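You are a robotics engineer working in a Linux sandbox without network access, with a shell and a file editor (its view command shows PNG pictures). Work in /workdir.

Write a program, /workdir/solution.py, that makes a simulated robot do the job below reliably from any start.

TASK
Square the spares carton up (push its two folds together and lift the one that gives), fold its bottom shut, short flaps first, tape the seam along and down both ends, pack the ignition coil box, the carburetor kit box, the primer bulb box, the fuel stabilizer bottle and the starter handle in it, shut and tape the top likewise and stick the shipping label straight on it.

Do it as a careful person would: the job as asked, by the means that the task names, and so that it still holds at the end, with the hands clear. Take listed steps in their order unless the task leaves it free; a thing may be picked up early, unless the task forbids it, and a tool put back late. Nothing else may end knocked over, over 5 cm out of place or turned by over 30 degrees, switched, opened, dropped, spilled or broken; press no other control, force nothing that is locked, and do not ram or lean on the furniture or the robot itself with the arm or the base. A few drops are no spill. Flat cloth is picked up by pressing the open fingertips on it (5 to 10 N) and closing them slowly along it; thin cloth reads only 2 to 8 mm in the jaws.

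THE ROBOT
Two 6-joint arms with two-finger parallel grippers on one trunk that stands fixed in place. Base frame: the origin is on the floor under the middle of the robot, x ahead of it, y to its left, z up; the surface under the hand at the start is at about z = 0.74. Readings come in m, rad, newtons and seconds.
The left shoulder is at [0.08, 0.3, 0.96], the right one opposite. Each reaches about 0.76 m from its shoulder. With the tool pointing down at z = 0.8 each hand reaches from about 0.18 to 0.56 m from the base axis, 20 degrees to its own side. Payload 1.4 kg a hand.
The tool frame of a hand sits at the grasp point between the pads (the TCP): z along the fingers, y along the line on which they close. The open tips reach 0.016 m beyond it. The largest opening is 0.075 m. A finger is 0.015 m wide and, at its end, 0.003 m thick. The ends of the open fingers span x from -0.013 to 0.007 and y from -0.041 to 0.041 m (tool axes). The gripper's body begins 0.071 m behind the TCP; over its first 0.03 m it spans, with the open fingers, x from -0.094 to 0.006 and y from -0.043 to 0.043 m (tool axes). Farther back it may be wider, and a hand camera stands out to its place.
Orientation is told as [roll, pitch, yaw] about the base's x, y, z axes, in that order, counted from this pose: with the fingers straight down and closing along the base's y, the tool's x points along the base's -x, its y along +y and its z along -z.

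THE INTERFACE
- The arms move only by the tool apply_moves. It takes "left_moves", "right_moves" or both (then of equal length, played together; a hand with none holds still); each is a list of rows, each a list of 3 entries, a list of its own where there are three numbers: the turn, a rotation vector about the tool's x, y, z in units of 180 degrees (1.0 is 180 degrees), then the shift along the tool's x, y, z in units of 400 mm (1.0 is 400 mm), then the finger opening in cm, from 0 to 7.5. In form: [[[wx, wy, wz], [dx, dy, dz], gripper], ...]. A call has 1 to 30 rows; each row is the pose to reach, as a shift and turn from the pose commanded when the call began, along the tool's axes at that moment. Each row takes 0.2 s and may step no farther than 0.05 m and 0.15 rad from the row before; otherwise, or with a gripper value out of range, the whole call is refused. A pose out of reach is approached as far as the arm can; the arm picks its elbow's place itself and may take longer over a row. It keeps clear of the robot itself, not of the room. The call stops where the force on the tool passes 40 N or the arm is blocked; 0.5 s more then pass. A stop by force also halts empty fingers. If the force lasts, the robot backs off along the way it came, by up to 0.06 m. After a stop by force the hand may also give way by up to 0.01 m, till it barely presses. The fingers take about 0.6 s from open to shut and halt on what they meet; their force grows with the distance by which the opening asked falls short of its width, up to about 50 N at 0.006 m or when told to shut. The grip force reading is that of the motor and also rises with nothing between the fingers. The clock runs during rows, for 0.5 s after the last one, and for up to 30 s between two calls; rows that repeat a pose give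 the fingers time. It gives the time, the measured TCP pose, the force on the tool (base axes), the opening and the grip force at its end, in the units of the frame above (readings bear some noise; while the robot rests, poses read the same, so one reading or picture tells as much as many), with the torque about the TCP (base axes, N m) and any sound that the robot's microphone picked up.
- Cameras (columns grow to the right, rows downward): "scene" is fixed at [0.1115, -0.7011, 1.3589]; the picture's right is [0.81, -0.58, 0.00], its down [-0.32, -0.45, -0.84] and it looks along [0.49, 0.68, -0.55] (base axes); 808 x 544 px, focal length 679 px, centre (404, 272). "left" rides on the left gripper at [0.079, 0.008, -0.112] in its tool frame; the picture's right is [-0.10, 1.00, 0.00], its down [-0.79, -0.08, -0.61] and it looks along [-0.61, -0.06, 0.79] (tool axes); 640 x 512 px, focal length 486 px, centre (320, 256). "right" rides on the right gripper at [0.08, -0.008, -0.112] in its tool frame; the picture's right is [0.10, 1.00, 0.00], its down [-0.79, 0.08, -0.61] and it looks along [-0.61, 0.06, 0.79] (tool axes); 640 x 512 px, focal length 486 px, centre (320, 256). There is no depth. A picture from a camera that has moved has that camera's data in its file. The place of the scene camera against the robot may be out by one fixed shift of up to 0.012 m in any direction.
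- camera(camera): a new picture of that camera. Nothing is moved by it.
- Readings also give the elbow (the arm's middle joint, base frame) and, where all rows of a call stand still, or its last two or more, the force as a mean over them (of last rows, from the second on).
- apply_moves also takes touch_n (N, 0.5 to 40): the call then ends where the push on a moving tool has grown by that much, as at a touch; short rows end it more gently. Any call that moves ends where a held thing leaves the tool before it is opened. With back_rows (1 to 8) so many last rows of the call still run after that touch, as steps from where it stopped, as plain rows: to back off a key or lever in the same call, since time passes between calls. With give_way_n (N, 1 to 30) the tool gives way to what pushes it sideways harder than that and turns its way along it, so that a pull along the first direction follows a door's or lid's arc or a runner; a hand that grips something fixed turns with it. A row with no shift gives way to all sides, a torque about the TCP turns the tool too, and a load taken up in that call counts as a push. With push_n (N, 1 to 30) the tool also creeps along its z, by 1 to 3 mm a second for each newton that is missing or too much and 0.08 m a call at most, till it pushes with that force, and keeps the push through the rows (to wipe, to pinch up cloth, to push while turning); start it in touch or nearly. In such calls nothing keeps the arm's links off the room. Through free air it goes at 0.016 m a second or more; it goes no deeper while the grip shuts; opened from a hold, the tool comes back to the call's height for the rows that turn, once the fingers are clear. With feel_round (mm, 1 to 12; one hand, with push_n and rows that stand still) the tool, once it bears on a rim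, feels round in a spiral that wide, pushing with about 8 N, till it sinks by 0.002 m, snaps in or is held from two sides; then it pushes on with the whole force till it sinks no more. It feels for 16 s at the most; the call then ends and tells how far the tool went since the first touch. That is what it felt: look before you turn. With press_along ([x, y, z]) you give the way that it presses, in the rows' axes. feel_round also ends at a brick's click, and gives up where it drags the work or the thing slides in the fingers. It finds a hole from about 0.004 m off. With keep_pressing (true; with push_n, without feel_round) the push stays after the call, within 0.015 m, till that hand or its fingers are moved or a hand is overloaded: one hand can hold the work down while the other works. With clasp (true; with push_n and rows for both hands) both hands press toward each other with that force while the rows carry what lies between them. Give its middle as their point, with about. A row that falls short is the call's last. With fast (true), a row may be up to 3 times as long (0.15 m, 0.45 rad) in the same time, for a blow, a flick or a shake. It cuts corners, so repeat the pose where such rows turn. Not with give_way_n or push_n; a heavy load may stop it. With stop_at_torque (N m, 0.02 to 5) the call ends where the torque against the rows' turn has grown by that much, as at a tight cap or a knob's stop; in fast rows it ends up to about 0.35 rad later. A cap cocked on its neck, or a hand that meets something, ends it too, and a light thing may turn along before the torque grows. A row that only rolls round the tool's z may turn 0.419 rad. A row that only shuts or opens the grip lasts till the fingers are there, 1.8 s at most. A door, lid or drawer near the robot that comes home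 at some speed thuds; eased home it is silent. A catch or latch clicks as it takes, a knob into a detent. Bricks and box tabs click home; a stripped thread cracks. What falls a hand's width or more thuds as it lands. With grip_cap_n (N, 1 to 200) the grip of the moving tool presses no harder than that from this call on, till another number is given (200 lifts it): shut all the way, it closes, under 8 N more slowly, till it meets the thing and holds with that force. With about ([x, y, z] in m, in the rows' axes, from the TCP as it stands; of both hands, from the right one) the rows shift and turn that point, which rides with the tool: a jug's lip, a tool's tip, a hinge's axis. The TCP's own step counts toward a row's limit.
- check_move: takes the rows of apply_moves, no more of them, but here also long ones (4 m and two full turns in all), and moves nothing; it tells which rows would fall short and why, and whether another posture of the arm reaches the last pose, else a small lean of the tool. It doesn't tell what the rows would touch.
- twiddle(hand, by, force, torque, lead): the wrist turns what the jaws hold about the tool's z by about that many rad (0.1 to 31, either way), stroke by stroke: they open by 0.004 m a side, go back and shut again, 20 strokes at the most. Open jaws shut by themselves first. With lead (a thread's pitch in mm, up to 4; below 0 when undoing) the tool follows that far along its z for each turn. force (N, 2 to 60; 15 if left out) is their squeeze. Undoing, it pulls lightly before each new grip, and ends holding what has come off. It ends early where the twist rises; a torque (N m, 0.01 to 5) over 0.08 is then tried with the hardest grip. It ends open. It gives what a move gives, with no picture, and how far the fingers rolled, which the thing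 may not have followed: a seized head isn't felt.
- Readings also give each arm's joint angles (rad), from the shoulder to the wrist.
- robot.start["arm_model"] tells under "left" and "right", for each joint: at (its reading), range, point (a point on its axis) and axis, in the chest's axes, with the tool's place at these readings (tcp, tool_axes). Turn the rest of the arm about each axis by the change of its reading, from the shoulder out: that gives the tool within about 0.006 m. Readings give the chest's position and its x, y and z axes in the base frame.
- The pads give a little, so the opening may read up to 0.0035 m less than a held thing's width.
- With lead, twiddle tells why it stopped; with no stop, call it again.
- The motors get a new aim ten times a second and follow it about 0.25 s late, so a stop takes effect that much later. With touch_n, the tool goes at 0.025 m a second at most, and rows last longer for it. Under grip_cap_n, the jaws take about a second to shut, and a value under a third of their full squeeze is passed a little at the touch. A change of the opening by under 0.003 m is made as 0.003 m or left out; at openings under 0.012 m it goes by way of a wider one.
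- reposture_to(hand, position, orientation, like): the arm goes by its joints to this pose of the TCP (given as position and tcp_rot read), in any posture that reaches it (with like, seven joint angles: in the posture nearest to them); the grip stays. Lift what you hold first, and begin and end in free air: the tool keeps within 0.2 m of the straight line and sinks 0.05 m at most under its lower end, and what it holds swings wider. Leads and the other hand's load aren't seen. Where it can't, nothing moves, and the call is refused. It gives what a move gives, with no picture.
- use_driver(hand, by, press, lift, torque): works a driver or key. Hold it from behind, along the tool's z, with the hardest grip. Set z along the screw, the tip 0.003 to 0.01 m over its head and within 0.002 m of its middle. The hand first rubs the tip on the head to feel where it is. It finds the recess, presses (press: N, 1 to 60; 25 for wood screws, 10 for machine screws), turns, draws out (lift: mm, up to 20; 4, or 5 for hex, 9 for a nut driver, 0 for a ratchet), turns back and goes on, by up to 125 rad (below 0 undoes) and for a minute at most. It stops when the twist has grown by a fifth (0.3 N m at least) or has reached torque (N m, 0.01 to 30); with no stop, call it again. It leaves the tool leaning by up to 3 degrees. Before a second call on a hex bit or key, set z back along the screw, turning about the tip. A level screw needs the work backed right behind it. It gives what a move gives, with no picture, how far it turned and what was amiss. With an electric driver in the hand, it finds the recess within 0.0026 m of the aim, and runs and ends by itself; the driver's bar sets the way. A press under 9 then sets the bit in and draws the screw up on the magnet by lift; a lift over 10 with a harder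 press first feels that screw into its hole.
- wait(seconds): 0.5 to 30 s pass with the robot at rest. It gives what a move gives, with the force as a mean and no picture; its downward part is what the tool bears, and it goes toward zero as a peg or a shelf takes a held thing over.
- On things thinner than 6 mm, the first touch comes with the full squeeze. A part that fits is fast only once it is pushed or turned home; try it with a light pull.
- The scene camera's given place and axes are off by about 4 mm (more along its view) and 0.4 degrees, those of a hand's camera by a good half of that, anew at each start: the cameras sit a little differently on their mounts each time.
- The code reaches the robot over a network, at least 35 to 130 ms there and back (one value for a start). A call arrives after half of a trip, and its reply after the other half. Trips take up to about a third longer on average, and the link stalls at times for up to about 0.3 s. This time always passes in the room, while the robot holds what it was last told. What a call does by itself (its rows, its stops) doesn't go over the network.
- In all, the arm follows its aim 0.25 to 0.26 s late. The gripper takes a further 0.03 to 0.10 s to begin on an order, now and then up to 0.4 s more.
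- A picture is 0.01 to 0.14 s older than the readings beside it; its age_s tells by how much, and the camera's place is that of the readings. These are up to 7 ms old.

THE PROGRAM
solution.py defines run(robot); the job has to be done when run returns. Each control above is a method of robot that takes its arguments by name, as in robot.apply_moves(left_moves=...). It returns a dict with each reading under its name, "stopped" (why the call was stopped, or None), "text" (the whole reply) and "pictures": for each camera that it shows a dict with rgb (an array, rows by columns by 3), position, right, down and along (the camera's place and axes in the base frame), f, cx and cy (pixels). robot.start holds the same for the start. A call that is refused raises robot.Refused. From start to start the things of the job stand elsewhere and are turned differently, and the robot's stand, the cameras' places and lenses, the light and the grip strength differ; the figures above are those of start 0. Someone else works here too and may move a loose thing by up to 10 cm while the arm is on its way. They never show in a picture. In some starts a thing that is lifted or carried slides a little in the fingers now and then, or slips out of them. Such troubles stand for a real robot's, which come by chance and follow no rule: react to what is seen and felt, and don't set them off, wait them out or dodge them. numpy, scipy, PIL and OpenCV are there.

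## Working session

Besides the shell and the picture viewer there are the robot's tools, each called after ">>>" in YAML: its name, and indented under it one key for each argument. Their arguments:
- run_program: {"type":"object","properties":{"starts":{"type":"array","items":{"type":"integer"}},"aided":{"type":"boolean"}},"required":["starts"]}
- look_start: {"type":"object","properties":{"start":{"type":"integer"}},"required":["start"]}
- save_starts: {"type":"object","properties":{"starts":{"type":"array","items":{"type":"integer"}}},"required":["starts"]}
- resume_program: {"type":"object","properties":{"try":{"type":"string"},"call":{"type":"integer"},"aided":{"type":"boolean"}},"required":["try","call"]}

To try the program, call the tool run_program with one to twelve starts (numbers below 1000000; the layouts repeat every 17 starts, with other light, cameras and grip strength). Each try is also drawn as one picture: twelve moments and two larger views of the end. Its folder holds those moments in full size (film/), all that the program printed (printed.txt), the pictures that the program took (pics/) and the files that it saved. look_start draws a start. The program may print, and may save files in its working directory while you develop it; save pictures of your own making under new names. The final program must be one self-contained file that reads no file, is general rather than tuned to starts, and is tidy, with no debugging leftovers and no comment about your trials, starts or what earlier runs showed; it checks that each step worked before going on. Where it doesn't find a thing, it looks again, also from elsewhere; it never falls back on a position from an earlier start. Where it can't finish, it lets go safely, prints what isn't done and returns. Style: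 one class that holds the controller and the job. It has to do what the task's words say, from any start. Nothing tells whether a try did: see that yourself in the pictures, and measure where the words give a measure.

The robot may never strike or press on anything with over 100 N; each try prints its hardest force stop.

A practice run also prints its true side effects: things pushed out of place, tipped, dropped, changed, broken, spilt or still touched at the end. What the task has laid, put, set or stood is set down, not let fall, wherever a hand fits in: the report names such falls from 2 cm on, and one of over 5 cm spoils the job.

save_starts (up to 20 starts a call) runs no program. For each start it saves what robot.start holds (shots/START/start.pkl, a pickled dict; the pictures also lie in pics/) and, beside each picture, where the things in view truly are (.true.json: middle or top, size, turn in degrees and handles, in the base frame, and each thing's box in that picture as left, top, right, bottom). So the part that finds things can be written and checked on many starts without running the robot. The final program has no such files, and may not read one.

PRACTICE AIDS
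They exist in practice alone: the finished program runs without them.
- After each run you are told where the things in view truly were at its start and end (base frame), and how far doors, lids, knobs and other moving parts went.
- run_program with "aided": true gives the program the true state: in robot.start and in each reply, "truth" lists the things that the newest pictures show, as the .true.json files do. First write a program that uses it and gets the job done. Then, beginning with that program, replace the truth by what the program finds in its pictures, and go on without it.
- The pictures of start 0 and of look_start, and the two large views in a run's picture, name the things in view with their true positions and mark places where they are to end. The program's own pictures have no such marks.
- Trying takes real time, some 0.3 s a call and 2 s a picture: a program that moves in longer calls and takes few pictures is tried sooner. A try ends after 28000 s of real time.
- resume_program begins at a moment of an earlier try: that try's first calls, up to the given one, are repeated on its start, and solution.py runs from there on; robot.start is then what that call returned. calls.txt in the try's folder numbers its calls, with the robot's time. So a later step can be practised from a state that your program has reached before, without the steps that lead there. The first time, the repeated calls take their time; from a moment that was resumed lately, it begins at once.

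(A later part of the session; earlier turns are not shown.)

```bash
cd /workdir && cat src/d_move.py
```

```text
class Packer:
    """The controller of both arms, and the job."""

    def __init__(self, robot):
        self.robot, self.reading = robot, robot.start
        chest, chest_axes = np.array(self.reading["chest position"]), np.array(self.reading["chest axes"])
        self.arm = {h: make_arm(self.reading["arm_model"][h], chest, chest_axes) for h in HANDS}
        self.hand = {h: SimpleNamespace(grip=7.5) for h in HANDS}
        self.turns, self.random, self.failures = tool_turns(), np.random.default_rng(0), 0
        self.things, self.carton, self.maybe, self.scene_error, self.tints = {}, None, [], np.zeros(6), {}
        self.table = self.across = self.slanted = None
        self.heard, self.runs, self.empty_grip = "", 0, 0.0
        self.astray, self.homes, self.sealed = None, {}, set()
        for h in HANDS:
            (p, R), (eye, axes) = self.read_pose(h), camera_pose(self.reading["pictures"][h])
            self.arm[h].mount = (eye - p) @ R, R.T @ axes
            self.hold(h)
            self.resync(h)

    # ------------------------------------------------------------ where the arms are

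    def angles(self, h):
        return np.array(self.reading[h + "_joint angles"])[JOINTS]

    def commanded(self, h):
        """The pose that the motors are aiming at, from the torques that they give."""
        arm, q = self.arm[h], self.angles(h)
        p, _, P, A = forward(arm, q)
        torques = joint_torques(P, A, p, self.reading[h + "_ft_force"]) + A @ self.reading[h + "_wrist_torque"]
        p, R, _, _ = forward(arm, q - torques / STIFFNESS)
        return p[0], R[0]

    def read_pose(self, h):
        turned = Rotation.from_euler("xyz", self.reading[h + "_tcp_rot"]).as_matrix()
        return np.array(self.reading[h + "_position"]), turned @ DOWN

    def load_torques(self, h, q, push):
        """The torques about the joints of what the hand carries and of the answer to its push."""
        hand = self.hand[h]
        p, R, P, A = forward(self.arm[h], q)
        return joint_torques(P, A, p + R @ hand.middle, -hand.weight * UP) - joint_torques(P, A, p + R @ hand.contact, push)

    def posture(self, h):
        """The joint angles as they truly are."""
        arm, q = self.arm[h], self.angles(h)
        return q + arm.error[:6] + FLEX * (own_weight(arm, q) + self.load_torques(h, q, self.hand[h].push))[0]

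    def pose_at(self, h, q):
        p, R, _, _ = forward(self.arm[h], q)
        return p[0] + self.arm[h].error[6:9], R[0]

    def pose(self, h):
        return self.pose_at(h, self.posture(h))

    def aim(self, h):
        return self.pose_at(h, self.hand[h].q)

    def point(self, h):
        """Where the point that the hand works with is."""
        p, R = self.pose(h)
        return p + R @ self.hand[h].contact

    def felt(self, h):
        """The force with which the hand pushes, from how far it has stayed behind its aim."""
        hand = self.hand[h]
        p, R, P, A = forward(self.arm[h], hand.q)
        levers = np.cross(A[0], p + R @ hand.contact - P[0]) / (STIFFNESS * FRICTION)[:, None]
        return hand.push + np.linalg.lstsq(levers, (hand.q - self.posture(h)) / FRICTION, rcond=None)[0]

    def solve(self, h, p, R):
        return inverse(self.arm[h], p - self.arm[h].error[6:9], R)

    def resync(self, h):
        hand = self.hand[h]
        hand.push, hand.lag, hand.trim = ZERO, np.zeros(6), np.zeros(6)
        hand.q, hand.command = self.posture(h), self.read_pose(h)

    def hold(self, h, name=None, grasp=None):
        """Notes what a hand holds, and how."""
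        hand = self.hand[h]
        hand.load, hand.grasp, hand.weight, hand.middle, hand.contact, hand.held = name, grasp, 0.0, ZERO, TIP, np.zeros((0, 4))
        if name in WARES:
            ware, (place, axes) = WARES[name], grasp
            hand.weight, hand.middle = ware.weight, (ware.middle - place) @ axes
            hand.contact = (ROLLER - place) @ axes if name == "tape gun" else TIP
            hand.held = np.c_[(ware.balls[:, :3] - place) @ axes, ware.balls[:, 3]]

    def held_thing(self, h, grasp=None):
        (p, R), (place, axes) = self.pose(h), grasp or self.hand[h].grasp
        return make_thing(p - R @ axes.T @ place, R @ axes.T)

    def check_holds(self):
        """Notes what has left a hand as lying on the table below it."""
        for h, hand in self.hand.items():
            if hand.load in WARES and self.reading[h + "_width"] < jaw_width(hand.load, hand.grasp) - 0.012:
                name, thing = hand.load, self.held_thing(h)
                self.things[name], self.astray = lying(name, thing.origin, about(UP, heading(thing.axes[:, 0]))), (name, h)
                self.hold(h)
                raise RuntimeError(f"the {name} has slipped out of the {h} hand")
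            if hand.load == "label" and self.reading[h + "_grasp_force"] < 1.12 * self.empty_grip:
                self.hold(h)
                raise RuntimeError("the label isn't between the fingers")

    # ------------------------------------------------------------ moving

    def play(self, rows, **options):
        """Runs {hand: (postures, grips, pushes)}, with aims that make up for load, friction and the arms' errors."""
        aims, lags = {}, {}
        for h, (q, grip, push) in rows.items():
            arm, hand = self.arm[h], self.hand[h]
            load, lags[h] = self.load_torques(h, q, push), [hand.lag]
            for step in np.diff(q, axis=0, prepend=[hand.q]):
                lags[h].append(np.clip(lags[h][-1] + step / 0.002, -1, 1))
            motors = (q - arm.error[:6] - FLEX * (own_weight(arm, q) + load) - load / STIFFNESS
                      + FRICTION * lags[h][1:] + hand.trim)
            p, R, _, _ = forward(arm, np.clip(motors, arm.range[:, 0] + 0.01, arm.range[:, 1] - 0.01))
            aims[h] = np.r_[[hand.command[0]], p], np.r_[[hand.command[1]], R]
        shifts = {h: np.diff(p, axis=0) for h, (p, _) in aims.items()}
        turns = {h: rotvec_of(R[:-1].transpose(0, 2, 1) @ R[1:]) for h, (_, R) in aims.items()}
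        parts = np.max([np.maximum(norm(shifts[h]) / 0.048, norm(turns[h]) / 0.145) for h in rows], 0).astype(int) + 1
        index, share = np.repeat(np.arange(len(parts)), parts), np.concatenate([np.arange(1, n + 1) / n for n in parts])
        aims = {h: (p[index] + shifts[h][index] * share[:, None], R[index] @ turn(turns[h][index] * share[:, None]))
                for h, (p, R) in aims.items()}
        first = 0
        while first < len(index):
            steps = {}
            for h, (p, R) in aims.items():
                p0, R0 = self.hand[h].command
                steps[h] = rotvec_of(R0.T @ R[first:first + 30]) / np.pi, (p[first:first + 30] - p0) @ R0 / 0.4
            wide = np.flatnonzero(np.max([norm(w) for w, _ in steps.values()], 0) > 0.9)
            count = wide[0] if len(wide) else min(30, len(index) - first)
            self.reading = self.robot.apply_moves(**options, **{
                h + "_moves": [[w[k].tolist(), d[k].tolist(), float(rows[h][1][index[first + k]])] for k in range(count)]
                for h, (w, d) in steps.items()})
            self.heard += " ".join(re.findall("heard: .*", self.reading["text"]))
            short = re.search(r"out of reach.*?row (\d+)", self.reading["text"])
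            first += int(short[1]) if short else count
            for h, (q, grip, push) in rows.items():
                hand, k = self.hand[h], index[first - 1]
                hand.q, hand.grip, hand.push, hand.lag = q[k], grip[k], push[k], lags[h][k + 1]
                hand.command = aims[h][0][first - 1], aims[h][1][first - 1]
            reset = [h for h in HANDS if self.reading["stopped"] or f"{h} hand out of reach" in self.reading["text"]]
            for h in reset:
                self.resync(h)
            self.check_holds()
            if reset:
                return False
        return True

    def move(self, ways, speed=0.12, hold=0, strict=True, **options):
        """Moves along straight lines through {hand: [(p, R, grip, push), ...]}; what is left out or None stays."""
        last = {h: (*self.aim(h), self.hand[h].grip, self.hand[h].push) for h in ways}
        rows = {h: [] for h in ways}
        for i in range(max(len(way) for way in ways.values())):
            ends = {}
            for h, way in ways.items():
                given = (*way[min(i, len(way) - 1)], None, None, None)
                ends[h] = [old if new is None else new for old, new in zip(last[h], given)]
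            turns = {h: rotvec_of(last[h][1].T @ ends[h][1]) for h in ways}
            count = 1 + int(max(max(norm(ends[h][0] - last[h][0]) / (0.2 * speed), norm(turns[h]) / min(0.12, 2 * speed),
                                    norm(ends[h][3] - last[h][3]) / 2.5) for h in ways))
            for h, share in product(ways, np.arange(1, count + 1) / count):
                (p0, R0, _, f0), (p1, _, grip, f1) = last[h], ends[h]
                rows[h].append((p0 + (p1 - p0) * share, R0 @ turn(turns[h] * share), grip, f0 + (f1 - f0) * share))
            last = ends
        for h in ways:
            p, R, grip, push = (np.array(part) for part in zip(*rows[h] + rows[h][-1:] * hold))
            q, margin = self.solve(h, p, R)
            if margin.min() < min(-0.04, margin[0] - 0.02):
                raise RuntimeError(f"the {h} hand can't reach where it has to go")
            rows[h] = q, grip, push
        if not self.play(rows, **options) and strict:
            raise RuntimeError(self.reading["stopped"] or "a hand fell short of its way")

    def settle(self, *hands, within=0.0012):
        """Trims the aims till the hands have come to rest where they should."""
        for _ in range(3):
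            rows = {}
            for h in hands:
                hand, (p, R) = self.hand[h], self.aim(h)
                if norm(self.point(h) - p - R @ hand.contact) > within:
                    miss = hand.q - self.posture(h)
                    hand.trim = hand.trim + np.where(np.abs(miss) > 0.0015, miss, 0)
                    rows[h] = np.array([hand.q] * 2), [hand.grip] * 2, np.array([hand.push] * 2)
            if not rows or not self.play(rows):
                return

    def nudge(self, h, shift=ZERO, grip=None, push=None, **options):
        self.move({h: [(self.aim(h)[0] + shift, None, grip, push)]}, **options)

    def wait(self, seconds):
        self.reading = self.robot.wait(seconds=seconds)

    # ------------------------------------------------------------ keeping clear

    def obstacles(self, *without):
        things = {name: moved(SHAPES[name], thing.origin, thing.axes) for name, thing in self.things.items()}
        things["carton"] = panels(self.carton) if self.carton else []
        return FURNITURE + [box for name, boxes in things.items() if name not in without for box in boxes]

    def balls(self, h, q=None, grip=None):
        hand = self.hand[h]
        carried = np.r_[hand_balls(SIDE[h], hand.grip if grip is None else grip), hand.held]
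        return arm_balls(self.arm[h], hand.q if q is None else q, carried)

    @staticmethod
    def gaps(balls, boxes, other=None):
        """How far each ball (n, m) is from the boxes and from the other arm's balls."""
        centres, radii = balls
        low, high = centres.min((0, 1)) - 0.09, centres.max((0, 1)) + 0.09
        near = [b for b in boxes if (np.abs(b[0] - (low + high) / 2) < (high - low) / 2 + np.abs(b[1]) @ b[2]).all()]
        gap = box_distance(centres, near).min(-1) if near else np.full(centres.shape[:2], 0.1)
        if other is not None:
            there, sizes = other[0][0], other[1]
            square = (centres ** 2).sum(-1)[..., None] - 2 * centres @ there.T + (there ** 2).sum(-1)
            gap = np.minimum(gap, (np.sqrt(np.maximum(square, 0)) - sizes).min(-1) - 0.008)
        hand = centres[:, :-ARM_BALLS]
        columns = np.hypot(hand[..., 0] - COLUMN[0], np.abs(hand[..., 1]) - COLUMN[1]) - 0.075
        gap[:, :-ARM_BALLS] = np.minimum(gap[:, :-ARM_BALLS], columns + np.maximum(hand[..., 2] - 1.05, 0))
        return gap - radii

    def ease(self, h, p, R, grip, boxes, touched=(), other=None):
        """Rates tool poses: 1 and more is at ease, under 0 is out of reach or in the way of something.

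        The fingertips may touch the boxes named so, and the rest of the hand needs less room the nearer it is to them."""
        q, margin = self.solve(h, p, R)
        rating = (margin - 0.02) / 0.12
        for chunk in np.array_split(np.flatnonzero(rating > 0), 1 + (rating > 0).sum() // 200):
            if len(chunk):
                balls = self.balls(h, q[chunk], grip)
                away = norm(balls[0][0][:, None] - balls[0][0][:4]).min(1)
                need = np.minimum(0.002 + 0.2 * away, 0.015)
                room = np.minimum(self.gaps(balls, boxes, other) / np.maximum(need, 0.006),
                                  np.where(away > 0, (self.gaps(balls, touched) + 0.001) / need, 9))
                rating[chunk] = np.minimum(rating[chunk], room.min(1))
        return rating

    def best(self, h, stages, costs, grip=0):
        """The best candidate and its worth. A stage: the candidates' poses, the boxes to avoid and to touch, other balls."""
        rating, costs = np.full(len(costs), 1.3), costs + 0.15 * min(self.failures, 4) * self.random.random(len(costs))
        for p, R, *_ in stages:
            rating = np.minimum(rating, (self.solve(h, p, R)[1] - 0.02) / 0.12)
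        order = np.argsort(costs - rating)
        order = order[rating[order] > 0]
        found, worth = None, -np.inf
        for first in range(0, len(order), 150):
            keep = order[first:first + 150]
            for p, R, *around in stages:
                keep = keep[(rating[keep] > 0) & (rating[keep] - costs[keep] > worth)]
                if len(keep):
                    rating[keep] = np.minimum(rating[keep], self.ease(h, p[keep], R[keep], grip, *around))
            for k in keep[rating[keep] > 0]:
                if rating[k] - costs[k] > worth:
                    found, worth = k, rating[k] - costs[k]
        return found, worth

    def share(self, options, stages_of):
        """The best of several options {hand: its part in a job}, with each hand's candidate, and its worth."""
        found, worth = None, -np.inf
        for option in options:
            alone = {h: self.best(h, *stages_of(option, h)) for h in option}
            first = min(option, key=lambda h: alone[h][1])
            picks, least = {first: alone[first][0]}, alone[first][1]
            if least > worth and OTHER[first] in option:
                k, (stages, costs) = picks[first], stages_of(option, OTHER[first])
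                others = [self.balls(first, self.solve(first, p[k], R[k])[0], 0) for p, R, *_ in stages_of(option, first)[0]]
                picks[OTHER[first]], second = self.best(OTHER[first], [(*s, other) for s, other in zip(stages, others)], costs)
                least = min(least, second)
            if least > worth:
                found, worth = (option, picks), least
        return found, worth

    def route(self, h, goal, grip, without=()):
        """Postures that lead to the goal posture clear of everything, or None."""
        start, boxes, other = self.hand[h].q, self.obstacles(*without), self.balls(OTHER[h])
        grip, limits = max(grip, self.hand[h].grip), self.arm[h].range
        ends = self.balls(h, np.array([start, goal]), grip)
        end_gaps = self.gaps(ends, boxes, other)

        def line(a, b):
            return np.linspace(a, b, int(np.abs(b - a).max() / 0.04) + 2)[1:]

        def margins(q):
            return inverse(self.arm[h], *forward(self.arm[h], q)[:2])[1]

        def free(a, b):
            balls = self.balls(h, line(a, b), grip)
            need = np.min([gap - 0.002 + 0.15 * norm(balls[0] - at) for at, gap in zip(ends[0], end_gaps)], 0)
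            clear = (self.gaps(balls, boxes, other) > np.minimum(need, 0.022)).all(1)
            return np.logical_and.accumulate(clear & (margins(line(a, b)) > min(0.08, least) - 0.01))

        def backed_off(q):
            p, R = self.pose_at(h, q)
            shifts = [d * way for d in (0.04, 0.08, 0.15) for way in (UP, -R[:, 2], unit(UP - R[:, 2]))]
            near, margin = self.solve(h, p + np.array(shifts), np.array([R] * len(shifts)))
            return [[q]] + [[q, n] for n in near[margin > 0.02] if free(q, n)[-1]]

        def length(nodes):
            return np.abs(np.diff(nodes, axis=0) * vec(2, 2, 1.5, 1, 1, 0.8)).max(1).sum()

        def grow(tree, toward):
            branch = min(tree, key=lambda way: np.abs(way[-1] - toward).sum())
            steps = free(branch[-1], toward)
            if steps.any():
                tree.append(branch + [line(branch[-1], toward)[steps][-1]])
            return steps[-1]

        def search():
            trees = backed_off(start), backed_off(goal)
            for way in sorted((a + [b[-1]] + b[::-1] for a, b in product(*trees)), key=length):
                if all(free(a, b)[-1] for a, b in zip(way, way[1:])):
                    return way
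            for i in range(400):
                a, b = trees[i % 2], trees[1 - i % 2]
                around = (a[-1][-1], (start + goal) / 2)[self.random.integers(2)] + vec(0, -0.15, -0.15, 0.15, 0, 0)
                grow(a, np.clip(self.random.normal(around, 0.45), limits[:, 0] + 0.05, limits[:, 1] - 0.05))
                if grow(b, a[-1][-1]):
                    return trees[0][-1] + trees[1][-1][::-1]
            return None

        least = margins(np.array([start, goal])).min()
        if free(start, goal)[-1]:
            return line(start, goal)
        way, found = search(), []
        while way and len(way) > 1:
            skip = next((k for k in range(len(way) - 1, 1, -1) if free(way[0], way[k])[-1]), 1)
            found, way = found + list(line(way[0], way[skip])), way[skip:]
        return np.array(found) if found else None

    def travel(self, h, p, R, grip=None, without=()):
        """Takes a hand to a pose through free air."""
        hand = self.hand[h]
        grip = hand.grip if grip is None else grip
        goal, margin = self.solve(h, p, R)
        for _ in range(3):
            way = self.route(h, goal[0], grip, without) if margin[0] > -0.02 else None
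            if way is None:
                break
            way = np.r_[[hand.q], way]
            places, axes, _, _ = forward(self.arm[h], way)
            steps = np.max([norm(np.diff(places, axis=0)) / 0.045, np.abs(np.diff(way, axis=0)).max(1) / 0.14,
                            norm(rotvec_of(axes[:-1].transpose(0, 2, 1) @ axes[1:])) / 0.135], 0)
            run = np.r_[0, np.cumsum(steps + 1e-9)]
            at = np.r_[np.linspace(0, max(run[-1] - 0.4, 0), int(run[-1]) + 2)[1:], run[-1]]
            q = np.stack([np.interp(at, run, joint) for joint in way.T], 1)
            hand.trim = np.zeros(6)
            if self.play({h: (q, [grip] * len(q), np.zeros((len(q), 3)))}):
                return
        raise RuntimeError(f"the {h} hand found no free way")

    def reach(self, ways):
        """Takes the hands to the beginnings of their ways on the carton, in whichever order works."""
        for first in sorted(ways, key=lambda h: norm(self.aim(OTHER[h])[0] - ways[h][0][0]), reverse=True):
            if len(ways) > 1 and self.route(first, self.solve(first, *ways[first][0][:2])[0][0], ways[first][0][2]) is not None:
                break
        else:
            self.park(OTHER[first])
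        for h in sorted(ways, key=lambda h: h != first):
            self.travel(h, *ways[h][0][:3])
        self.check_carton()

    def back_off(self, h):
        """Takes a hand's push off, and the hand a little way back from what it touches."""
        (p, R), ways = self.pose(h), unit(np.delete(CUBE, 13, 0))
        worth = ways @ unit(UP - R[:, 2] - unit(self.hand[h].push))
        for distance in (0.01, 0.02, 0.04):
            q, margin = self.solve(h, p + distance * ways, np.array([R] * len(ways)))
            gaps = self.gaps(self.balls(h, q), self.obstacles(), self.balls(OTHER[h])).min(1)
            worth = worth + 40 * np.minimum(gaps, 0.015) + 20 * np.minimum(margin, 0)
        self.move({h: [(p, R, None, ZERO), (p + 0.04 * ways[worth.argmax()],)]}, speed=0.05, strict=False)

    def park(self, h):
        out = 35 * SIDE[h]
        self.travel(h, COLUMN * vec(1, SIDE[h], 1) + 0.25 * level(out) + 1.05 * UP, about(UP, out) @ about(Y, -25) @ DOWN)
```

```bash
cd /workdir && cat src/e_look.py
```

```text
    # ------------------------------------------------------------ seeing

    def photo(self, source, held=True):
        """Takes a picture; the arms are left out of it, and so is what they hold unless held is False."""
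        shot = self.robot.camera(camera=source)["pictures"][source]
        picture = SimpleNamespace(source=source, focal=shot["f"], centre=vec(shot["cx"], shot["cy"]), told=camera_pose(shot))
        if source in HANDS:
            arm, (eye, axes) = self.arm[source], picture.told
            R = axes @ arm.mount[1].T
            q = inverse(arm, eye - R @ arm.mount[0], R)[0]
            picture.q = q[0] + FLEX * (own_weight(arm, q) + self.load_torques(source, q, self.hand[source].push))[0]
        self.place_cameras([picture])
        cover = []
        for h, hand in self.hand.items():
            carried = np.r_[hand_balls(SIDE[h], 100 * self.reading[h + "_width"]), hand.held[:None if held else 0]]
            centres, radii = arm_balls(self.arm[h], self.posture(h), carried)
            cover += list(centres[0][:, None] + (radii + (0.006 if h == source else 0.015))[:, None, None] * unit(CUBE))
        hidden = shadow(picture, cover)
        hidden[410:] |= source in HANDS
        picture.image = develop(shot["rgb"], hidden)
        if self.tints:
            balance(picture, self.tints[source])
        self.keep(picture, shot, cover)  #D
        return picture

    def photos(self, **options):
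        return [self.photo(source, **options) for source in ("scene", *HANDS)]

    def place_cameras(self, pictures):
        """Gives pictures the places from which they were truly taken."""
        for picture in pictures:
            if picture.source == "scene":
                picture.eye, picture.axes = picture.told[0] + self.scene_error[:3], picture.told[1] @ turn(self.scene_error[3:])
        for h, arm in self.arm.items():
            own = [picture for picture in pictures if picture.source == h]
            if own:
                p, R, _, _ = forward(arm, np.array([picture.q for picture in own]) + arm.error[:6])
                eyes = p + arm.error[6:9] + R @ (arm.mount[0] + arm.error[9:12])
                for picture, eye, axes in zip(own, eyes, R @ arm.mount[1] @ turn(arm.error[12:])):
                    picture.eye, picture.axes = eye, axes

    def view(self, h, target, distance, unlike=(), facing=ZERO):
        """Takes a hand, with its fingers shut, to look at a spot, and gives its picture in a list (empty if it can't).

        The arm's posture is as little like those of the pictures given as can be, or else near the present one.
        Where the spot is on a face, facing is its normal."""
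        arm, hand, boxes = self.arm[h], self.hand[h], self.obstacles()
        backs = np.array([level(bearing) * cos(angle) + UP * sin(angle) for bearing in range(0, 360, 15) for angle in range(30, 79, 12)])
        R = np.array([frame(-back, np.cross(back, UP)) for back in backs])[:, None] @ about(UP, np.arange(0, 360, 20))
        R = R.reshape(-1, 3, 3) @ (arm.mount[1] @ about(X, 11)).T
        eyes = np.repeat(target + distance * backs, 18, 0)
        p = eyes - R @ arm.mount[0]
        q, others = self.solve(h, p, R)[0], [picture.q for picture in unlike if picture.source == h]
        costs = -0.5 * np.min([norm((q - other) * vec(1.5, 1, 1, 1, 1, 0.6)) for other in others], 0) if others else 0
        costs = costs + 0.08 * np.abs(q - hand.q).sum(1) + 2 * np.maximum(0.1 - SIDE[h] * (p - target)[:, 1], 0)
        costs = costs + 2 * blocked(eyes, eyes + 0.6 * (target - eyes), self.obstacles("unknown"), 1) - 2 * np.repeat(backs @ facing, 18)
        for _ in range(3):
            k, worth = self.best(h, [(p, R, boxes, (), self.balls(OTHER[h]))], costs, 0)
            if k is None:
                break
            if self.route(h, q[k], 0) is not None:
                self.travel(h, p[k], R[k], 0)
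                return [self.photo(h)]
            costs = costs + 9 * (norm(q - q[k]) < 0.6)
        print("   no view", h, target)  #D
        return []

    def match(self, name, thing, pictures, reaches=FAR, spread=(*POSE_SPREAD, 1e-5)):
        """The thing as it best fits the pictures near where it is thought to be, and how well it fits, from 0 to 1.

        The spread tells how far off its x, y, turn and height may be."""
        def changed(values):
            new = shifted(thing, values)
            if name != "carton":
                return altered(new, origin=new.origin + values[3] * UP)
            return altered(standing(new, skew=new.skew + values[3]), flaps=new.flaps + values[4:].reshape(2, 4))

        if name == "carton":
            loose = [1e-3 if end in thing.taped else 12 if (2 * end - 1) * thing.axes[2, 2] > 0.5 else 1 for end in (BOTTOM, TOP)]
            spread = (*POSE_SPREAD, 1 if thing.taped else 8, *np.repeat(loose, 4))
        spread = np.array(spread)
        values, share, seen = fit(lambda trial: parts_of(name, changed(trial)), 0 * spread, spread, pictures, reaches,
                                  self.obstacles(name, "unknown"))
        return altered(changed(values), seen=seen), share * min(1, seen / 30)

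    def seek(self, name, thing, pictures, reach):
        """The likeliest poses of a thing within reach of where it was."""
        face = thing.axes @ SHAPES[name][0][1] if name == "leaflet" else np.eye(3)
        bearings = np.arange(-60, 61, 10) if name == "carton" and reach < 0.5 else np.arange(0, 360, 10)
        changes = search(parts_of(name, thing), thing.origin, face, pictures, self.obstacles(name, "unknown")[1:], reach, bearings, self.random)
        return [shifted(thing, change) for change in changes]

    def find(self, name, guesses, pictures, reach=0.2):
        """The best match to one of the guesses, or, where none is good, to what lies within reach of them."""
        def likeliest():
            """A match that is tried later has to be clearly better."""
            return reduce(lambda old, new: new if new[1] > old[1] + 0.02 else old, found)

        found = [self.match(name, guess, pictures) for guess in guesses if reach < 0.5]
        for guess in guesses:
            if not found or likeliest()[1] < (0.6 if name == "carton" else 0.7):
                found += [self.match(name, pose, pictures, (0.08, 0.05) * (name == "leaflet") + FAR)
                          for pose in self.seek(name, guess, pictures, reach)]
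        found += [self.match(name, twin, pictures) for twin in twins(name, likeliest()[0])]
        self.judge(name, found)  #D
        return likeliest()

    def calibrate(self, pictures, reaches):
        """Fits the errors of the arms and cameras to the pictures of the things that are known; tells how well they fit."""
        things = {name: thing for name, thing in self.things.items() if name in LOOKS} | {"carton": self.carton}

        def build(values):
            self.arm["left"].error, self.arm["right"].error, self.scene_error = np.split(values[:36], [15, 30])
            self.place_cameras(pictures)
            return [part for (name, thing), change in zip(things.items(), values[36:].reshape(-1, 3))
                    for part in parts_of(name, shifted(thing, change))]

        now = np.r_[self.arm["left"].error, self.arm["right"].error, self.scene_error, np.zeros(3 * len(things))]
        spread = np.r_[ARM_SPREAD, ARM_SPREAD, SCENE_SPREAD, np.tile(POSE_SPREAD, len(things))]
        values, share, _ = fit(build, now, spread, pictures, reaches, FURNITURE)
        self.things.update({name: shifted(thing, change) for (name, thing), change in zip(things.items(), values[36:].reshape(-1, 3))})
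        self.carton = self.things.pop("carton")
        for h in HANDS:
            self.hand[h].q = self.posture(h)
        print("   calibrated", len(pictures), round(share, 2))  #D
        return share

    def slot_depth(self, carton, pictures):
        """How much darker the flat carton is where the slots between the flaps of its upper layer should be."""
        middle, along, _, half = walls(carton)
        spots = middle[3] - along[3] * half[3] + np.outer(np.r_[0.056:0.115:0.006, -0.056:-0.115:-0.006], carton.axes[:, 2])
        spots = spots[:, None] + np.outer(np.linspace(-0.012, 0.012, 17), along[0])
        values = np.concatenate([sample(picture.image, project(picture, spots)[0]) for picture in pictures])
        light = values[values[..., 3].min(1) == 255, :, 2]
        return np.sum(np.median(light, 1) - light.min(1))

    def learn_tints(self, pictures):
        """Takes each camera's tint from the table round the flat carton."""
        spots = (self.carton.origin + self.random.uniform(-0.27, 0.27, (3000, 3))) * vec(1, 1, 0) + TABLE * UP
        spots = spots[np.abs(box_distance(spots, panels(self.carton)).min(1) - 0.04) < 0.025]
        self.tints = {source: table_tint([picture for picture in pictures if picture.source == source], spots)
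                      for source in ("scene", *HANDS)}
        for picture in pictures:
            balance(picture, self.tints[picture.source])

    def find_flat_carton(self, pictures):
        """Finds the flat carton and, from it, roughly the errors of the arms and cameras; adds to the pictures."""
        self.carton = self.seek("carton", flat_carton(0.3, 0, 0), pictures, 0.7)[0]
        for h in HANDS:
            for _ in range(3):
                pictures += self.view(h, self.carton.origin, 0.48, pictures)
            self.park(h)
        self.calibrate(pictures, (0.05, 0.04) + FAR)
        self.carton = max((shifted(self.carton, (0, 0, a)) for a in (0, 180)), key=lambda c: self.slot_depth(c, pictures))
        if self.calibrate(pictures, FAR) < 0.65:
            raise RuntimeError("the flat carton wasn't seen well")
        self.learn_tints(pictures)

    def find_table(self, pictures):
        """Fits the table's top, from the leaflet that stands near its back edge."""
        leaflet = self.things["leaflet"]
        guess = altered(leaflet, origin=leaflet.origin - 0.195 * leaflet.axes[:, 1])

        def top(change):
            return [(shifted(guess, change).origin, shifted(guess, change).axes, vec(0.6, 0.345, 0.0005))]

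        change, share, seen = fit(lambda trial: [(top(trial), "bare")], ZERO, vec(0.04, 0.04, 8), pictures,
                           (0.12, 0.08, 0.05, 0.03, 0.02), self.obstacles()[1:])
        print("   table", change, round(share, 2), seen)  #D
        self.table = top(change)[0]

    def survey(self):
        """Finds all things, and from them the errors of the arms and cameras. The hands stay high till all is known."""
        self.things, self.carton, self.tints = {"unknown": make_thing(ZERO, np.eye(3))}, None, {}
        for h in HANDS:
            self.park(h)
        pictures = [self.photo("scene")]
        for bearings, reaches in (((25, -10, -45), (0.3, 0.55)), ((60, 100, 135), (0.3, 0.5)), ((80, 45, 5, -30), (0.42, 0.65))):
            for h in HANDS:
                for bearing, reach in product(bearings, reaches):
                    pictures += self.view(h, COLUMN * vec(1, SIDE[h], 1) + reach * level(SIDE[h] * bearing) + TABLE * UP, 0.52)
                self.park(h)
            if self.carton is None:
                self.find_flat_carton(pictures)
            for least in (0.5, 0.38):
                for name in [name for name in LOOKS if name not in self.things][::-1]:
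                    thing, share = self.find(name, [make_thing(vec(0.3, 0, TABLE), np.eye(3))], pictures, 0.7)
                    if share > least:
                        self.things[name] = thing
                self.calibrate(pictures, FAR)
            missing = [name for name in LOOKS if name not in self.things]
            if not missing:
                break
        else:
            raise RuntimeError("not found: " + ", ".join(missing))
        del self.things["unknown"]
        self.find_table(pictures)
        for h, names in (("left", list(SPARES)[:3]), ("right", ("tape gun", "label feeder"))):
            for distance in (0.26, 0.33, 0.26, 0.33):
                pictures += self.view(h, self.carton.origin, distance, pictures)
            for name in names:
                pictures += self.view(h, self.things[name].origin, 0.26, pictures)
            self.park(h)
        self.calibrate(pictures, NEAR)
        if self.match("carton", self.carton, pictures, ())[1] < 0.7:
            raise RuntimeError("the carton has moved while it was being looked at")

    def see_carton(self):
        """Looks where the carton is and in which of the states that it may be in, and at what lies round it; gives the pictures."""
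        pictures = []
        for tips in ((), (), (90, 180, 270)):
            for h in HANDS:
                if not self.hand[h].load:
                    pictures += self.view(h, self.carton.origin, 0.44, pictures)
            pictures.append(self.photo("scene"))
            tipped = [standing(self.carton, axes=self.carton.axes @ about(X, tip)) for tip in tips if self.carton.skew > 75]
            carton, share = self.find("carton", [self.carton, *self.maybe, *tipped], pictures)
            if share > 0.55:
                self.carton, self.maybe = carton, []
                break
        else:
            raise RuntimeError("the carton isn't seen as it should be")
        for name, thing in self.things.items():
            there, share = self.match(name, thing, pictures, ())
            if there.seen > 25 and share < 0.25 and not self.packed(name):
                there, share = self.find(name, [thing], pictures)
                self.things[name] = there if share > 0.5 else thing
        return pictures

    def check_carton(self):
        """Makes sure, just before it is touched, that the carton is still where it was."""
        pictures = self.photos()
        if self.match("carton", self.carton, pictures, NEAR)[1] < 0.4:
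            carton, share = self.find("carton", [self.carton], pictures)
            if share > 0.5 and np.ptp([walls(carton)[0], walls(self.carton)[0]], axis=0).max() > 0.012:
                self.carton = carton
                raise RuntimeError("the carton has been moved")

    def see(self, name, h):
        """Looks where a thing is on the table and on which of its sides it lies, from as many places as it takes."""
        old, pictures = self.things[name], []
        ways = [old.axes] + [about(axis, angle) for axis, angle in ((X, 0), (X, -90), (Y, -90))] * (name in SPARES)
        guesses = [lying(name, old.origin, axes) for axes in ways]
        for distance, count, reach, least in ((0.3, 1, 0.2, 0.7), (0.42, 4, 0.2, 0.65), (0.3, 4, 0.2, 0.45), (0.5, 4, 0.7, 0.5)):
            target = old.origin if distance > 0.3 or not pictures or share < 0.35 else thing.origin
            pictures += self.view(h, vec(*target[:2], TABLE), distance, pictures) + [self.photo("scene")]
            thing, share = self.find(name, guesses[:count], pictures, reach)
            if share > least and self.on_table(thing.origin) > -0.02:
                self.things[name] = thing
                return thing
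        raise RuntimeError(f"the {name} isn't to be seen")

    def approach(self, h, name, grasp, grip):
        """Takes a hand to a pose that is given in a thing's axes, and makes sure from there where the thing lies."""
        old = self.things[name]
        self.travel(h, *gripping(old, grasp), grip)
        pictures = [self.photo(h)]
        (thing, share), *others = [self.match(name, pose, pictures, spread=(0.008, 0.008, 8, 0.006)) for pose in [old] + twins(name, old)]
        print("   approach", name[:7], self.off(name, old), "->", self.off(name, thing), "dz %.0f" % (1e3 * (thing.origin[2] - TABLE)), round(share, 2), thing.seen, [round(o[1], 2) for o in others])  #D
        if share > max([0.6] + [other - 0.15 for _, other in others]) and apart(thing, old) < 0.015:
            self.things[name] = thing
        elif apart(self.see(name, h), old) < 0.015:
            self.travel(h, *gripping(self.things[name], grasp), grip)
        else:
            raise RuntimeError(f"the {name} wasn't where it had been")

    def see_held(self, h):
        """Looks how far a spare sits off its planned place between the fingers."""
        name, (place, axes) = self.hand[h].load, self.hand[h].grasp

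        def grasp(change):
            return place + axes @ vec(change[0], 0, change[1]), axes @ about(Y, change[2])

        if name in SPARES:
            change, share, _ = fit(lambda trial: parts_of(name, self.held_thing(h, grasp(trial))), ZERO, vec(0.008, 0.005, 6),
                                   [self.photo(h, held=False)], NEAR, FURNITURE)
            print("   held", name[:7], f"#{self.n}", change, round(share, 2))  #D
            if share > 0.8:
                self.hold(h, name, grasp(0.7 * change[0] * X))
```

```bash
cd /workdir && cat src/c_see.py
```

```text
# ---------------------------------------------------------------- pictures

# A tint is log(red / green) + i log(blue / green). Colours: the hue, seen from the table's tint, and the
# strengths between which a pixel comes to count.
TABLE_TINT, GREY_TINT = -0.05 - 0.08j, 0.08 + 0.09j
COLOURS = {"blue": (130, 0.1, 0.4), "green": (-150, 0.12, 0.4), "red": (0, 0.25, 0.6), "orange": (-47, 0.5, 0.75),
           "card": (-41, 0.03, 0.36)}
EDGE = np.r_[np.linspace(0.04, 0.16, 10), 0, -np.linspace(0.16, 0.04, 10)]

# How far off the arms, the scene camera and a thing's pose may be, and how far from a model edges are sought.
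ARM_SPREAD, SCENE_SPREAD = np.repeat([0.02, 0.02, 0.01, 0.002, 0.004], 3), np.repeat([0.007, 0.006], 3)
POSE_SPREAD = vec(0.03, 0.03, 15)
NEAR = (0.012, 0.007, 0.004, 0.004)
FAR = (0.03, 0.02) + NEAR


def ramp(value, low, high):
    return np.clip((value - low) / (high - low), 0, 1)


def camera_pose(shot):
    axes = np.array([shot["right"], shot["down"], shot["along"]]).T
    return np.array(shot["position"]), Rotation.from_matrix(axes).as_matrix()


def project(picture, points):
    """The pixels (..., 2) of points (..., 3), and their depths."""
    local = (points - picture.eye) @ picture.axes
    return picture.centre + picture.focal * local[..., :2] / np.maximum(local[..., 2:], 0.01), local[..., 2]


def blocked(eye, points, boxes, reach=np.inf):
    """Whether the rays from the eye through the points meet a box within reach (1 is as far as the point)."""
    centre, axes, half = (np.array(part) for part in zip(*boxes))
    start = np.einsum("...bi,bij->...bj", eye[..., None, :] - centre, axes)
    rays = np.einsum("ni,bij->nbj", points - eye, axes) + 1e-12
    a, b = (-half - start) / rays, (half - start) / rays
    near, far = np.minimum(a, b).max(2), np.maximum(a, b).min(2)
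    return ((near < far) & (far > 0) & (near < reach)).any(1)


def shadow(picture, hulls):
    """The pixels that convex bodies cover, each given by its corners."""
    cover = np.zeros((2 * picture.centre[::-1]).astype(int), np.uint8)
    for corners in hulls:
        pixels, depth = project(picture, corners)
        if depth.min() > 0.01:
            cv2.fillConvexPoly(cover, cv2.convexHull(np.clip(pixels, -9000, 9000).astype(np.int32)), 1)
    return cover


def develop(rgb, cover):
    """A picture's four layers: two of tint as against a usual table's, light, and whether it is uncovered."""
    logs = np.log(cv2.GaussianBlur(rgb.astype(np.float32), (0, 0), 0.9) + 8)
    red, blue = logs[..., 0] - logs[..., 1], logs[..., 2] - logs[..., 1]
    red = np.where(logs[..., 0] > np.log(255), np.maximum(red, -0.7 * blue), red)
    layers = [red - TABLE_TINT.real, blue - TABLE_TINT.imag, logs.mean(2) - 4.4, 2 - 4 * cover.astype(np.float32)]
    return np.clip(128.5 + 80 * np.dstack(layers), 0, 255).astype(np.uint8)


def balance(picture, table):
    """Makes a developed picture's tint and light count from those of the table."""
    red, blue, light, free = (picture.image.transpose(2, 0, 1) - np.float32(128)) / 80
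    unclipped = ramp(light, 1.135, 1.1)
    red, blue = (red - table.real) * unclipped, (blue - table.imag) * unclipped
    bare = (np.exp(-(red ** 2 + blue ** 2) / 0.002) * unclipped * (free > 0) * (light > -0.2))[::8, ::8] + 1e-6
    lit = bare * light[::8, ::8]
    local = (cv2.GaussianBlur(lit, (0, 0), 3) + 0.01 * lit.sum() / bare.sum()) / (cv2.GaussianBlur(bare, (0, 0), 3) + 0.01)
    picture.image[..., :3] = np.clip(128.5 + 80 * np.dstack([red, blue, light - cv2.resize(local, light.shape[::-1])]), 0, 255)


def table_tint(pictures, spots):
    """The most common tint near the usual that developed pictures show at these spots of the table."""
    shown = [tones(picture, project(picture, spots[None, ~blocked(picture.eye, spots, FURNITURE[1:], 1)])[0])
             for picture in pictures]
    tints = np.concatenate([[0]] + [tint[(np.abs(tint) < 0.2) & (light < 1.08)] for _, tint, light in shown])
    table = np.median(tints.real) + 1j * np.median(tints.imag)
    for _ in range(6):
        table = np.average(tints, weights=np.exp(-np.abs(tints - table) ** 2 / 0.002))
    return complex(table)


def sample(image, pixels):
    """An image's values at pixels (n, m, 2); 0 outside it."""
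    return cv2.remap(image, np.clip(pixels, -9, 9999).astype(np.float32) - 0.5, None, cv2.INTER_LINEAR)


def tones(picture, pixels):
    """Which of the pixels (n, m, 2) can be seen, and the tint and light of those."""
    values = sample(picture.image, pixels)
    seen = values[..., 3] == 255
    red, blue, light, _ = (values[seen].T - np.float32(128)) / 80
    return seen, red + 1j * blue, light


def likeness(picture, pixels, colours):
    """How much the pixels (n, m, 2) look like one of these colours, from 0 to 1; nan where they can't be seen."""
    (seen, tint, light), values, maps = tones(picture, pixels), np.full(pixels.shape[:2], np.nan, np.float32), []
    pale = ramp(np.abs(tint - 0.8 * GREY_TINT), 0.28, 0.18)
    grey = ramp((tint * np.conj(GREY_TINT)).real / abs(GREY_TINT) ** 2, 0.2, 0.8)
    for colour in colours.split():
        if colour in COLOURS:
            hue, low, high = COLOURS[colour]
            maps.append(ramp(np.abs(tint), low, high) * ramp(np.abs(wrap(np.angle(tint, deg=True) - hue)), 36, 20))
        elif colour == "table":
            maps.append(ramp(np.abs(tint), 0.11, 0.06) * ramp(light, -0.9, -0.5))
        elif colour == "bare":
            maps.append(ramp(np.abs(tint), 0.065, 0.03) * ramp(light, -0.9, -0.5))
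        else:
            maps.append(pale * {"grey": grey, "white": ramp(light, 0.06, 0.26), "dark": grey * ramp(light, -0.2, -0.55)}[colour])
    values[seen] = np.max(maps, 0)
    return values


def tape_depth(pictures, spot, normal, across, others):
    """How much less blue a spot of the seam is than the card beside it, in the picture that shows it best, or nan."""
    aside = np.array([-0.012, -0.006, 0.006, 0.012, -0.048, -0.042, -0.036, 0.036, 0.042, 0.048])
    for picture in sorted(pictures, key=lambda p: -p.focal * (p.eye - spot) @ normal / norm(p.eye - spot) ** 2):
        seen, tint, _ = tones(picture, project(picture, spot + aside[None, :, None] * across)[0])
        if (seen[0, :4].all() and seen.sum() >= 7 and unit(picture.eye - spot) @ normal > 0.3
                and not blocked(picture.eye, spot[None], others, 1)[0]):
            return np.median(tint[4:].imag) - np.median(tint[:4].imag)
    return np.nan


def box_points(boxes, which, places):
    centre, axes, half = (np.array(part)[which] for part in zip(*boxes))
    return centre + np.einsum("nij,nj->ni", axes, places * half)


def outline(picture, boxes, others):
    """Points on the outline of boxes that the others don't hide.

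    For each: the box, the place in it (-1 to 1 each way), the pixel and the outward normal."""
    which, places, ways = [], [], []
    for i, (centre, axes, half) in enumerate(boxes):
        eye, step = (picture.eye - centre) @ axes, 9 * max(norm(picture.eye - centre), 0.2) / picture.focal
        for a, b, c in product(range(3), (-1, 1), (-1, 1)):
            count = int(2 * half[a] / step + 0.5)
            if count and (b * eye[a - 1] > half[a - 1]) != (c * eye[a - 2] > half[a - 2]):
                edge = np.zeros((count, 3))
                edge[:, a], edge[:, a - 1], edge[:, a - 2] = (2 * np.arange(count) + 1) / count - 1, b, c
                which, places, ways = which + [i] * count, places + list(edge), ways + [axes[:, a]] * count
    which, places, ways = np.array(which, int), np.reshape(places, (-1, 3)), np.reshape(ways, (-1, 3))
    points = box_points(boxes, which, places)
    pixels, depth = project(picture, points)
    out = unit(np.cross(ways, points - picture.eye))
    out *= (np.sign((out * (points - box_points(boxes, which, 0))).sum(1)) * depth / picture.focal)[:, None]
    keep = (depth > 0.04) & (np.abs(pixels - picture.centre) < picture.centre - 4).all(1)
    for beyond, among, reach in ((0.3, boxes, np.inf), (5, boxes, np.inf), (0, others, 0.98)):
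        keep[keep] = ~blocked(picture.eye, (points + beyond * out)[keep], among, reach)
    return which[keep], places[keep], pixels[keep], unit(out[keep] @ picture.axes[:, :2])


def find_edges(picture, colours, pixels, normals, reach):
    """How far along the normals the colours end (nan where they don't), and which points can be seen at all."""
    steps = np.arange(-reach - 5, reach + 5.1, 0.5)
    profiles = likeness(picture, pixels[:, None] + normals[:, None] * steps[:, None], colours)
    drop = np.lib.stride_tricks.sliding_window_view(profiles, len(EDGE), 1) @ EDGE
    best = np.nan_to_num(drop - 0.25 * np.abs(steps[10:-10]) / reach, nan=-1).argmax(1)
    return np.where(drop[np.arange(len(best)), best] > 0.35, steps[10:-10][best], np.nan), ~np.isnan(drop[:, 2 * reach])


def fit(build, guess, spread, pictures, reaches, others, expected=0):
    """Fits a model to the edges in pictures. build(values) gives its parts and may move the cameras.

    Gives the values, the share of the outline in sight that lies on an edge, and that outline's length in points."""
    values = np.array(guess, float)
    for reach in (*reaches, None):
        matches, good, seen = [], 0, 0
        for (k, (boxes, colours)), picture in product(enumerate(build(values)), pictures):
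            which, places, pixels, normals = outline(picture, boxes, others)
            if len(which):
                scale = picture.focal / max(norm(boxes[0][0] - picture.eye), 0.15)
                far = max(3, round((reach or 0.006) * scale))
                offsets, visible = find_edges(picture, colours, pixels, normals, far)
                ok = ~np.isnan(offsets)
                good, seen = good + (visible & (np.abs(offsets) < max(2, 0.003 * scale))).sum(), seen + visible.sum()
                targets = (pixels * normals).sum(1) + offsets
                matches.append((k, picture, which[ok], places[ok], normals[ok], targets[ok], np.full(ok.sum(), far / 4)))
        if reach is None or not matches:
            return values, good / max(seen, 1), seen

        def misses(trial):
            parts = build(trial)
            return np.concatenate([(project(picture, box_points(parts[k][0], which, places))[0] * normals).sum(1) - targets
                                   for k, picture, which, places, normals, targets, _ in matches])

        miss, scales = misses(values), np.concatenate([match[-1] for match in matches])
        slopes = np.stack([misses(values + 1e-3 * step) - miss for step in np.diag(spread)], 1) * 1e3
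        change = np.zeros(len(values))
        for _ in range(8):
            weighted = slopes.T / (1 + ((miss + slopes @ change) / scales) ** 2) / np.maximum(2 * scales, 3) ** 2
            change = -np.linalg.solve(weighted @ slopes + np.eye(len(values)), weighted @ miss + (values - expected) / spread)
        values = values + change * spread


def search(parts, middle, face, pictures, others, reach, bearings, random):
    """The likeliest changes (x, y, turn about the middle) that bring parts to where the pictures show them.

    face: axes whose third is the way in which the thing chiefly shows. What the other boxes cover doesn't count."""
    marks, free = [], [1 - shadow(picture, [c + (CUBE * (half + 0.004)) @ R.T for c, R, half in others]) for picture in pictures]
    for boxes, colours in parts[::-1]:
        boxes = moved(boxes, -vec(*middle[:2], TABLE), np.eye(3))
        inside = box_points(boxes, np.arange(100) % len(boxes), random.uniform(-0.9, 0.9, (100, 3)))
        local = inside @ face
        width = 0.012 + 0.04 * np.ptp(local, axis=0).max()
        ring = random.uniform(local.min(0) - 2 * width * (1 - UP), local.max(0) + 2 * width * (1 - UP), (1500, 3)) @ face.T
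        ring = ring[np.abs(box_distance(ring, boxes).min(1) - width) < width / 2][:50]
        marks += [(inside, colours, 1), (ring, colours, -0.5)]
    marks += [(inside, colours.split()[0], 1), (ring, "table", face[2, 2] ** 2)]
    cell = 0.55 * width
    count, rim = int(reach / cell), int(max(norm(points[:, :2]).max() for points, _, _ in marks) / cell) + 1
    grid = cell * np.moveaxis(np.mgrid[-count - rim:count + rim + 1, -count - rim:count + rim + 1], 0, -1)

    @cache
    def evidence(colours, height):
        """The sums over the pictures of likeness and of sight, each to be multiplied by the normal of the face seen."""
        world, total = np.dstack([middle[:2] + grid, np.full(grid.shape[:2], TABLE + 1.5 * cell * height)]), 0
        for picture, mask in zip(pictures, free):
            view, pixels = (picture.eye - world) / (picture.eye[2] - TABLE), project(picture, world)[0]
            like = likeness(picture, pixels, colours) - 0.3
            sight = ~np.isnan(like) * sample(mask, pixels) / np.maximum(norm(view), 0.5) ** 3
            total = total + np.float32(view) * np.float32([np.nan_to_num(like) * sight, sight])[..., None]
        return total

    size, found = 2 * count + 1, []
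    scores = np.zeros((len(bearings), size, size), np.float32)
    for score, axes in zip(scores, about(UP, bearings)):
        for points, colours, weight in marks:
            cells = np.round(points @ axes.T / vec(cell, cell, 1.5 * cell)).astype(int) + [rim, rim, 0]
            layers = {k: evidence(colours, k) @ np.float32(axes @ face[:, 2]) for k in set(cells[:, 2])}
            layers = {k: like / (np.abs(sight) + 0.5) for k, (like, sight) in layers.items()}
            score += weight / len(points) * sum(layers[k][i:i + size, j:j + size] for i, j, k in cells)
        score[(middle[:2] + grid[rim:-rim, rim:-rim]) @ (axes @ face)[:2, 2] > 0.01] = -9
    for _ in range(6):
        k, i, j = np.unravel_index(scores.argmax(), scores.shape)
        found.append(np.r_[grid[i + rim, j + rim], bearings[k]])
        scores[np.abs(wrap(bearings - bearings[k])) < 45, max(i - 5, 0):i + 6, max(j - 5, 0):j + 6] = -9
    return found
```

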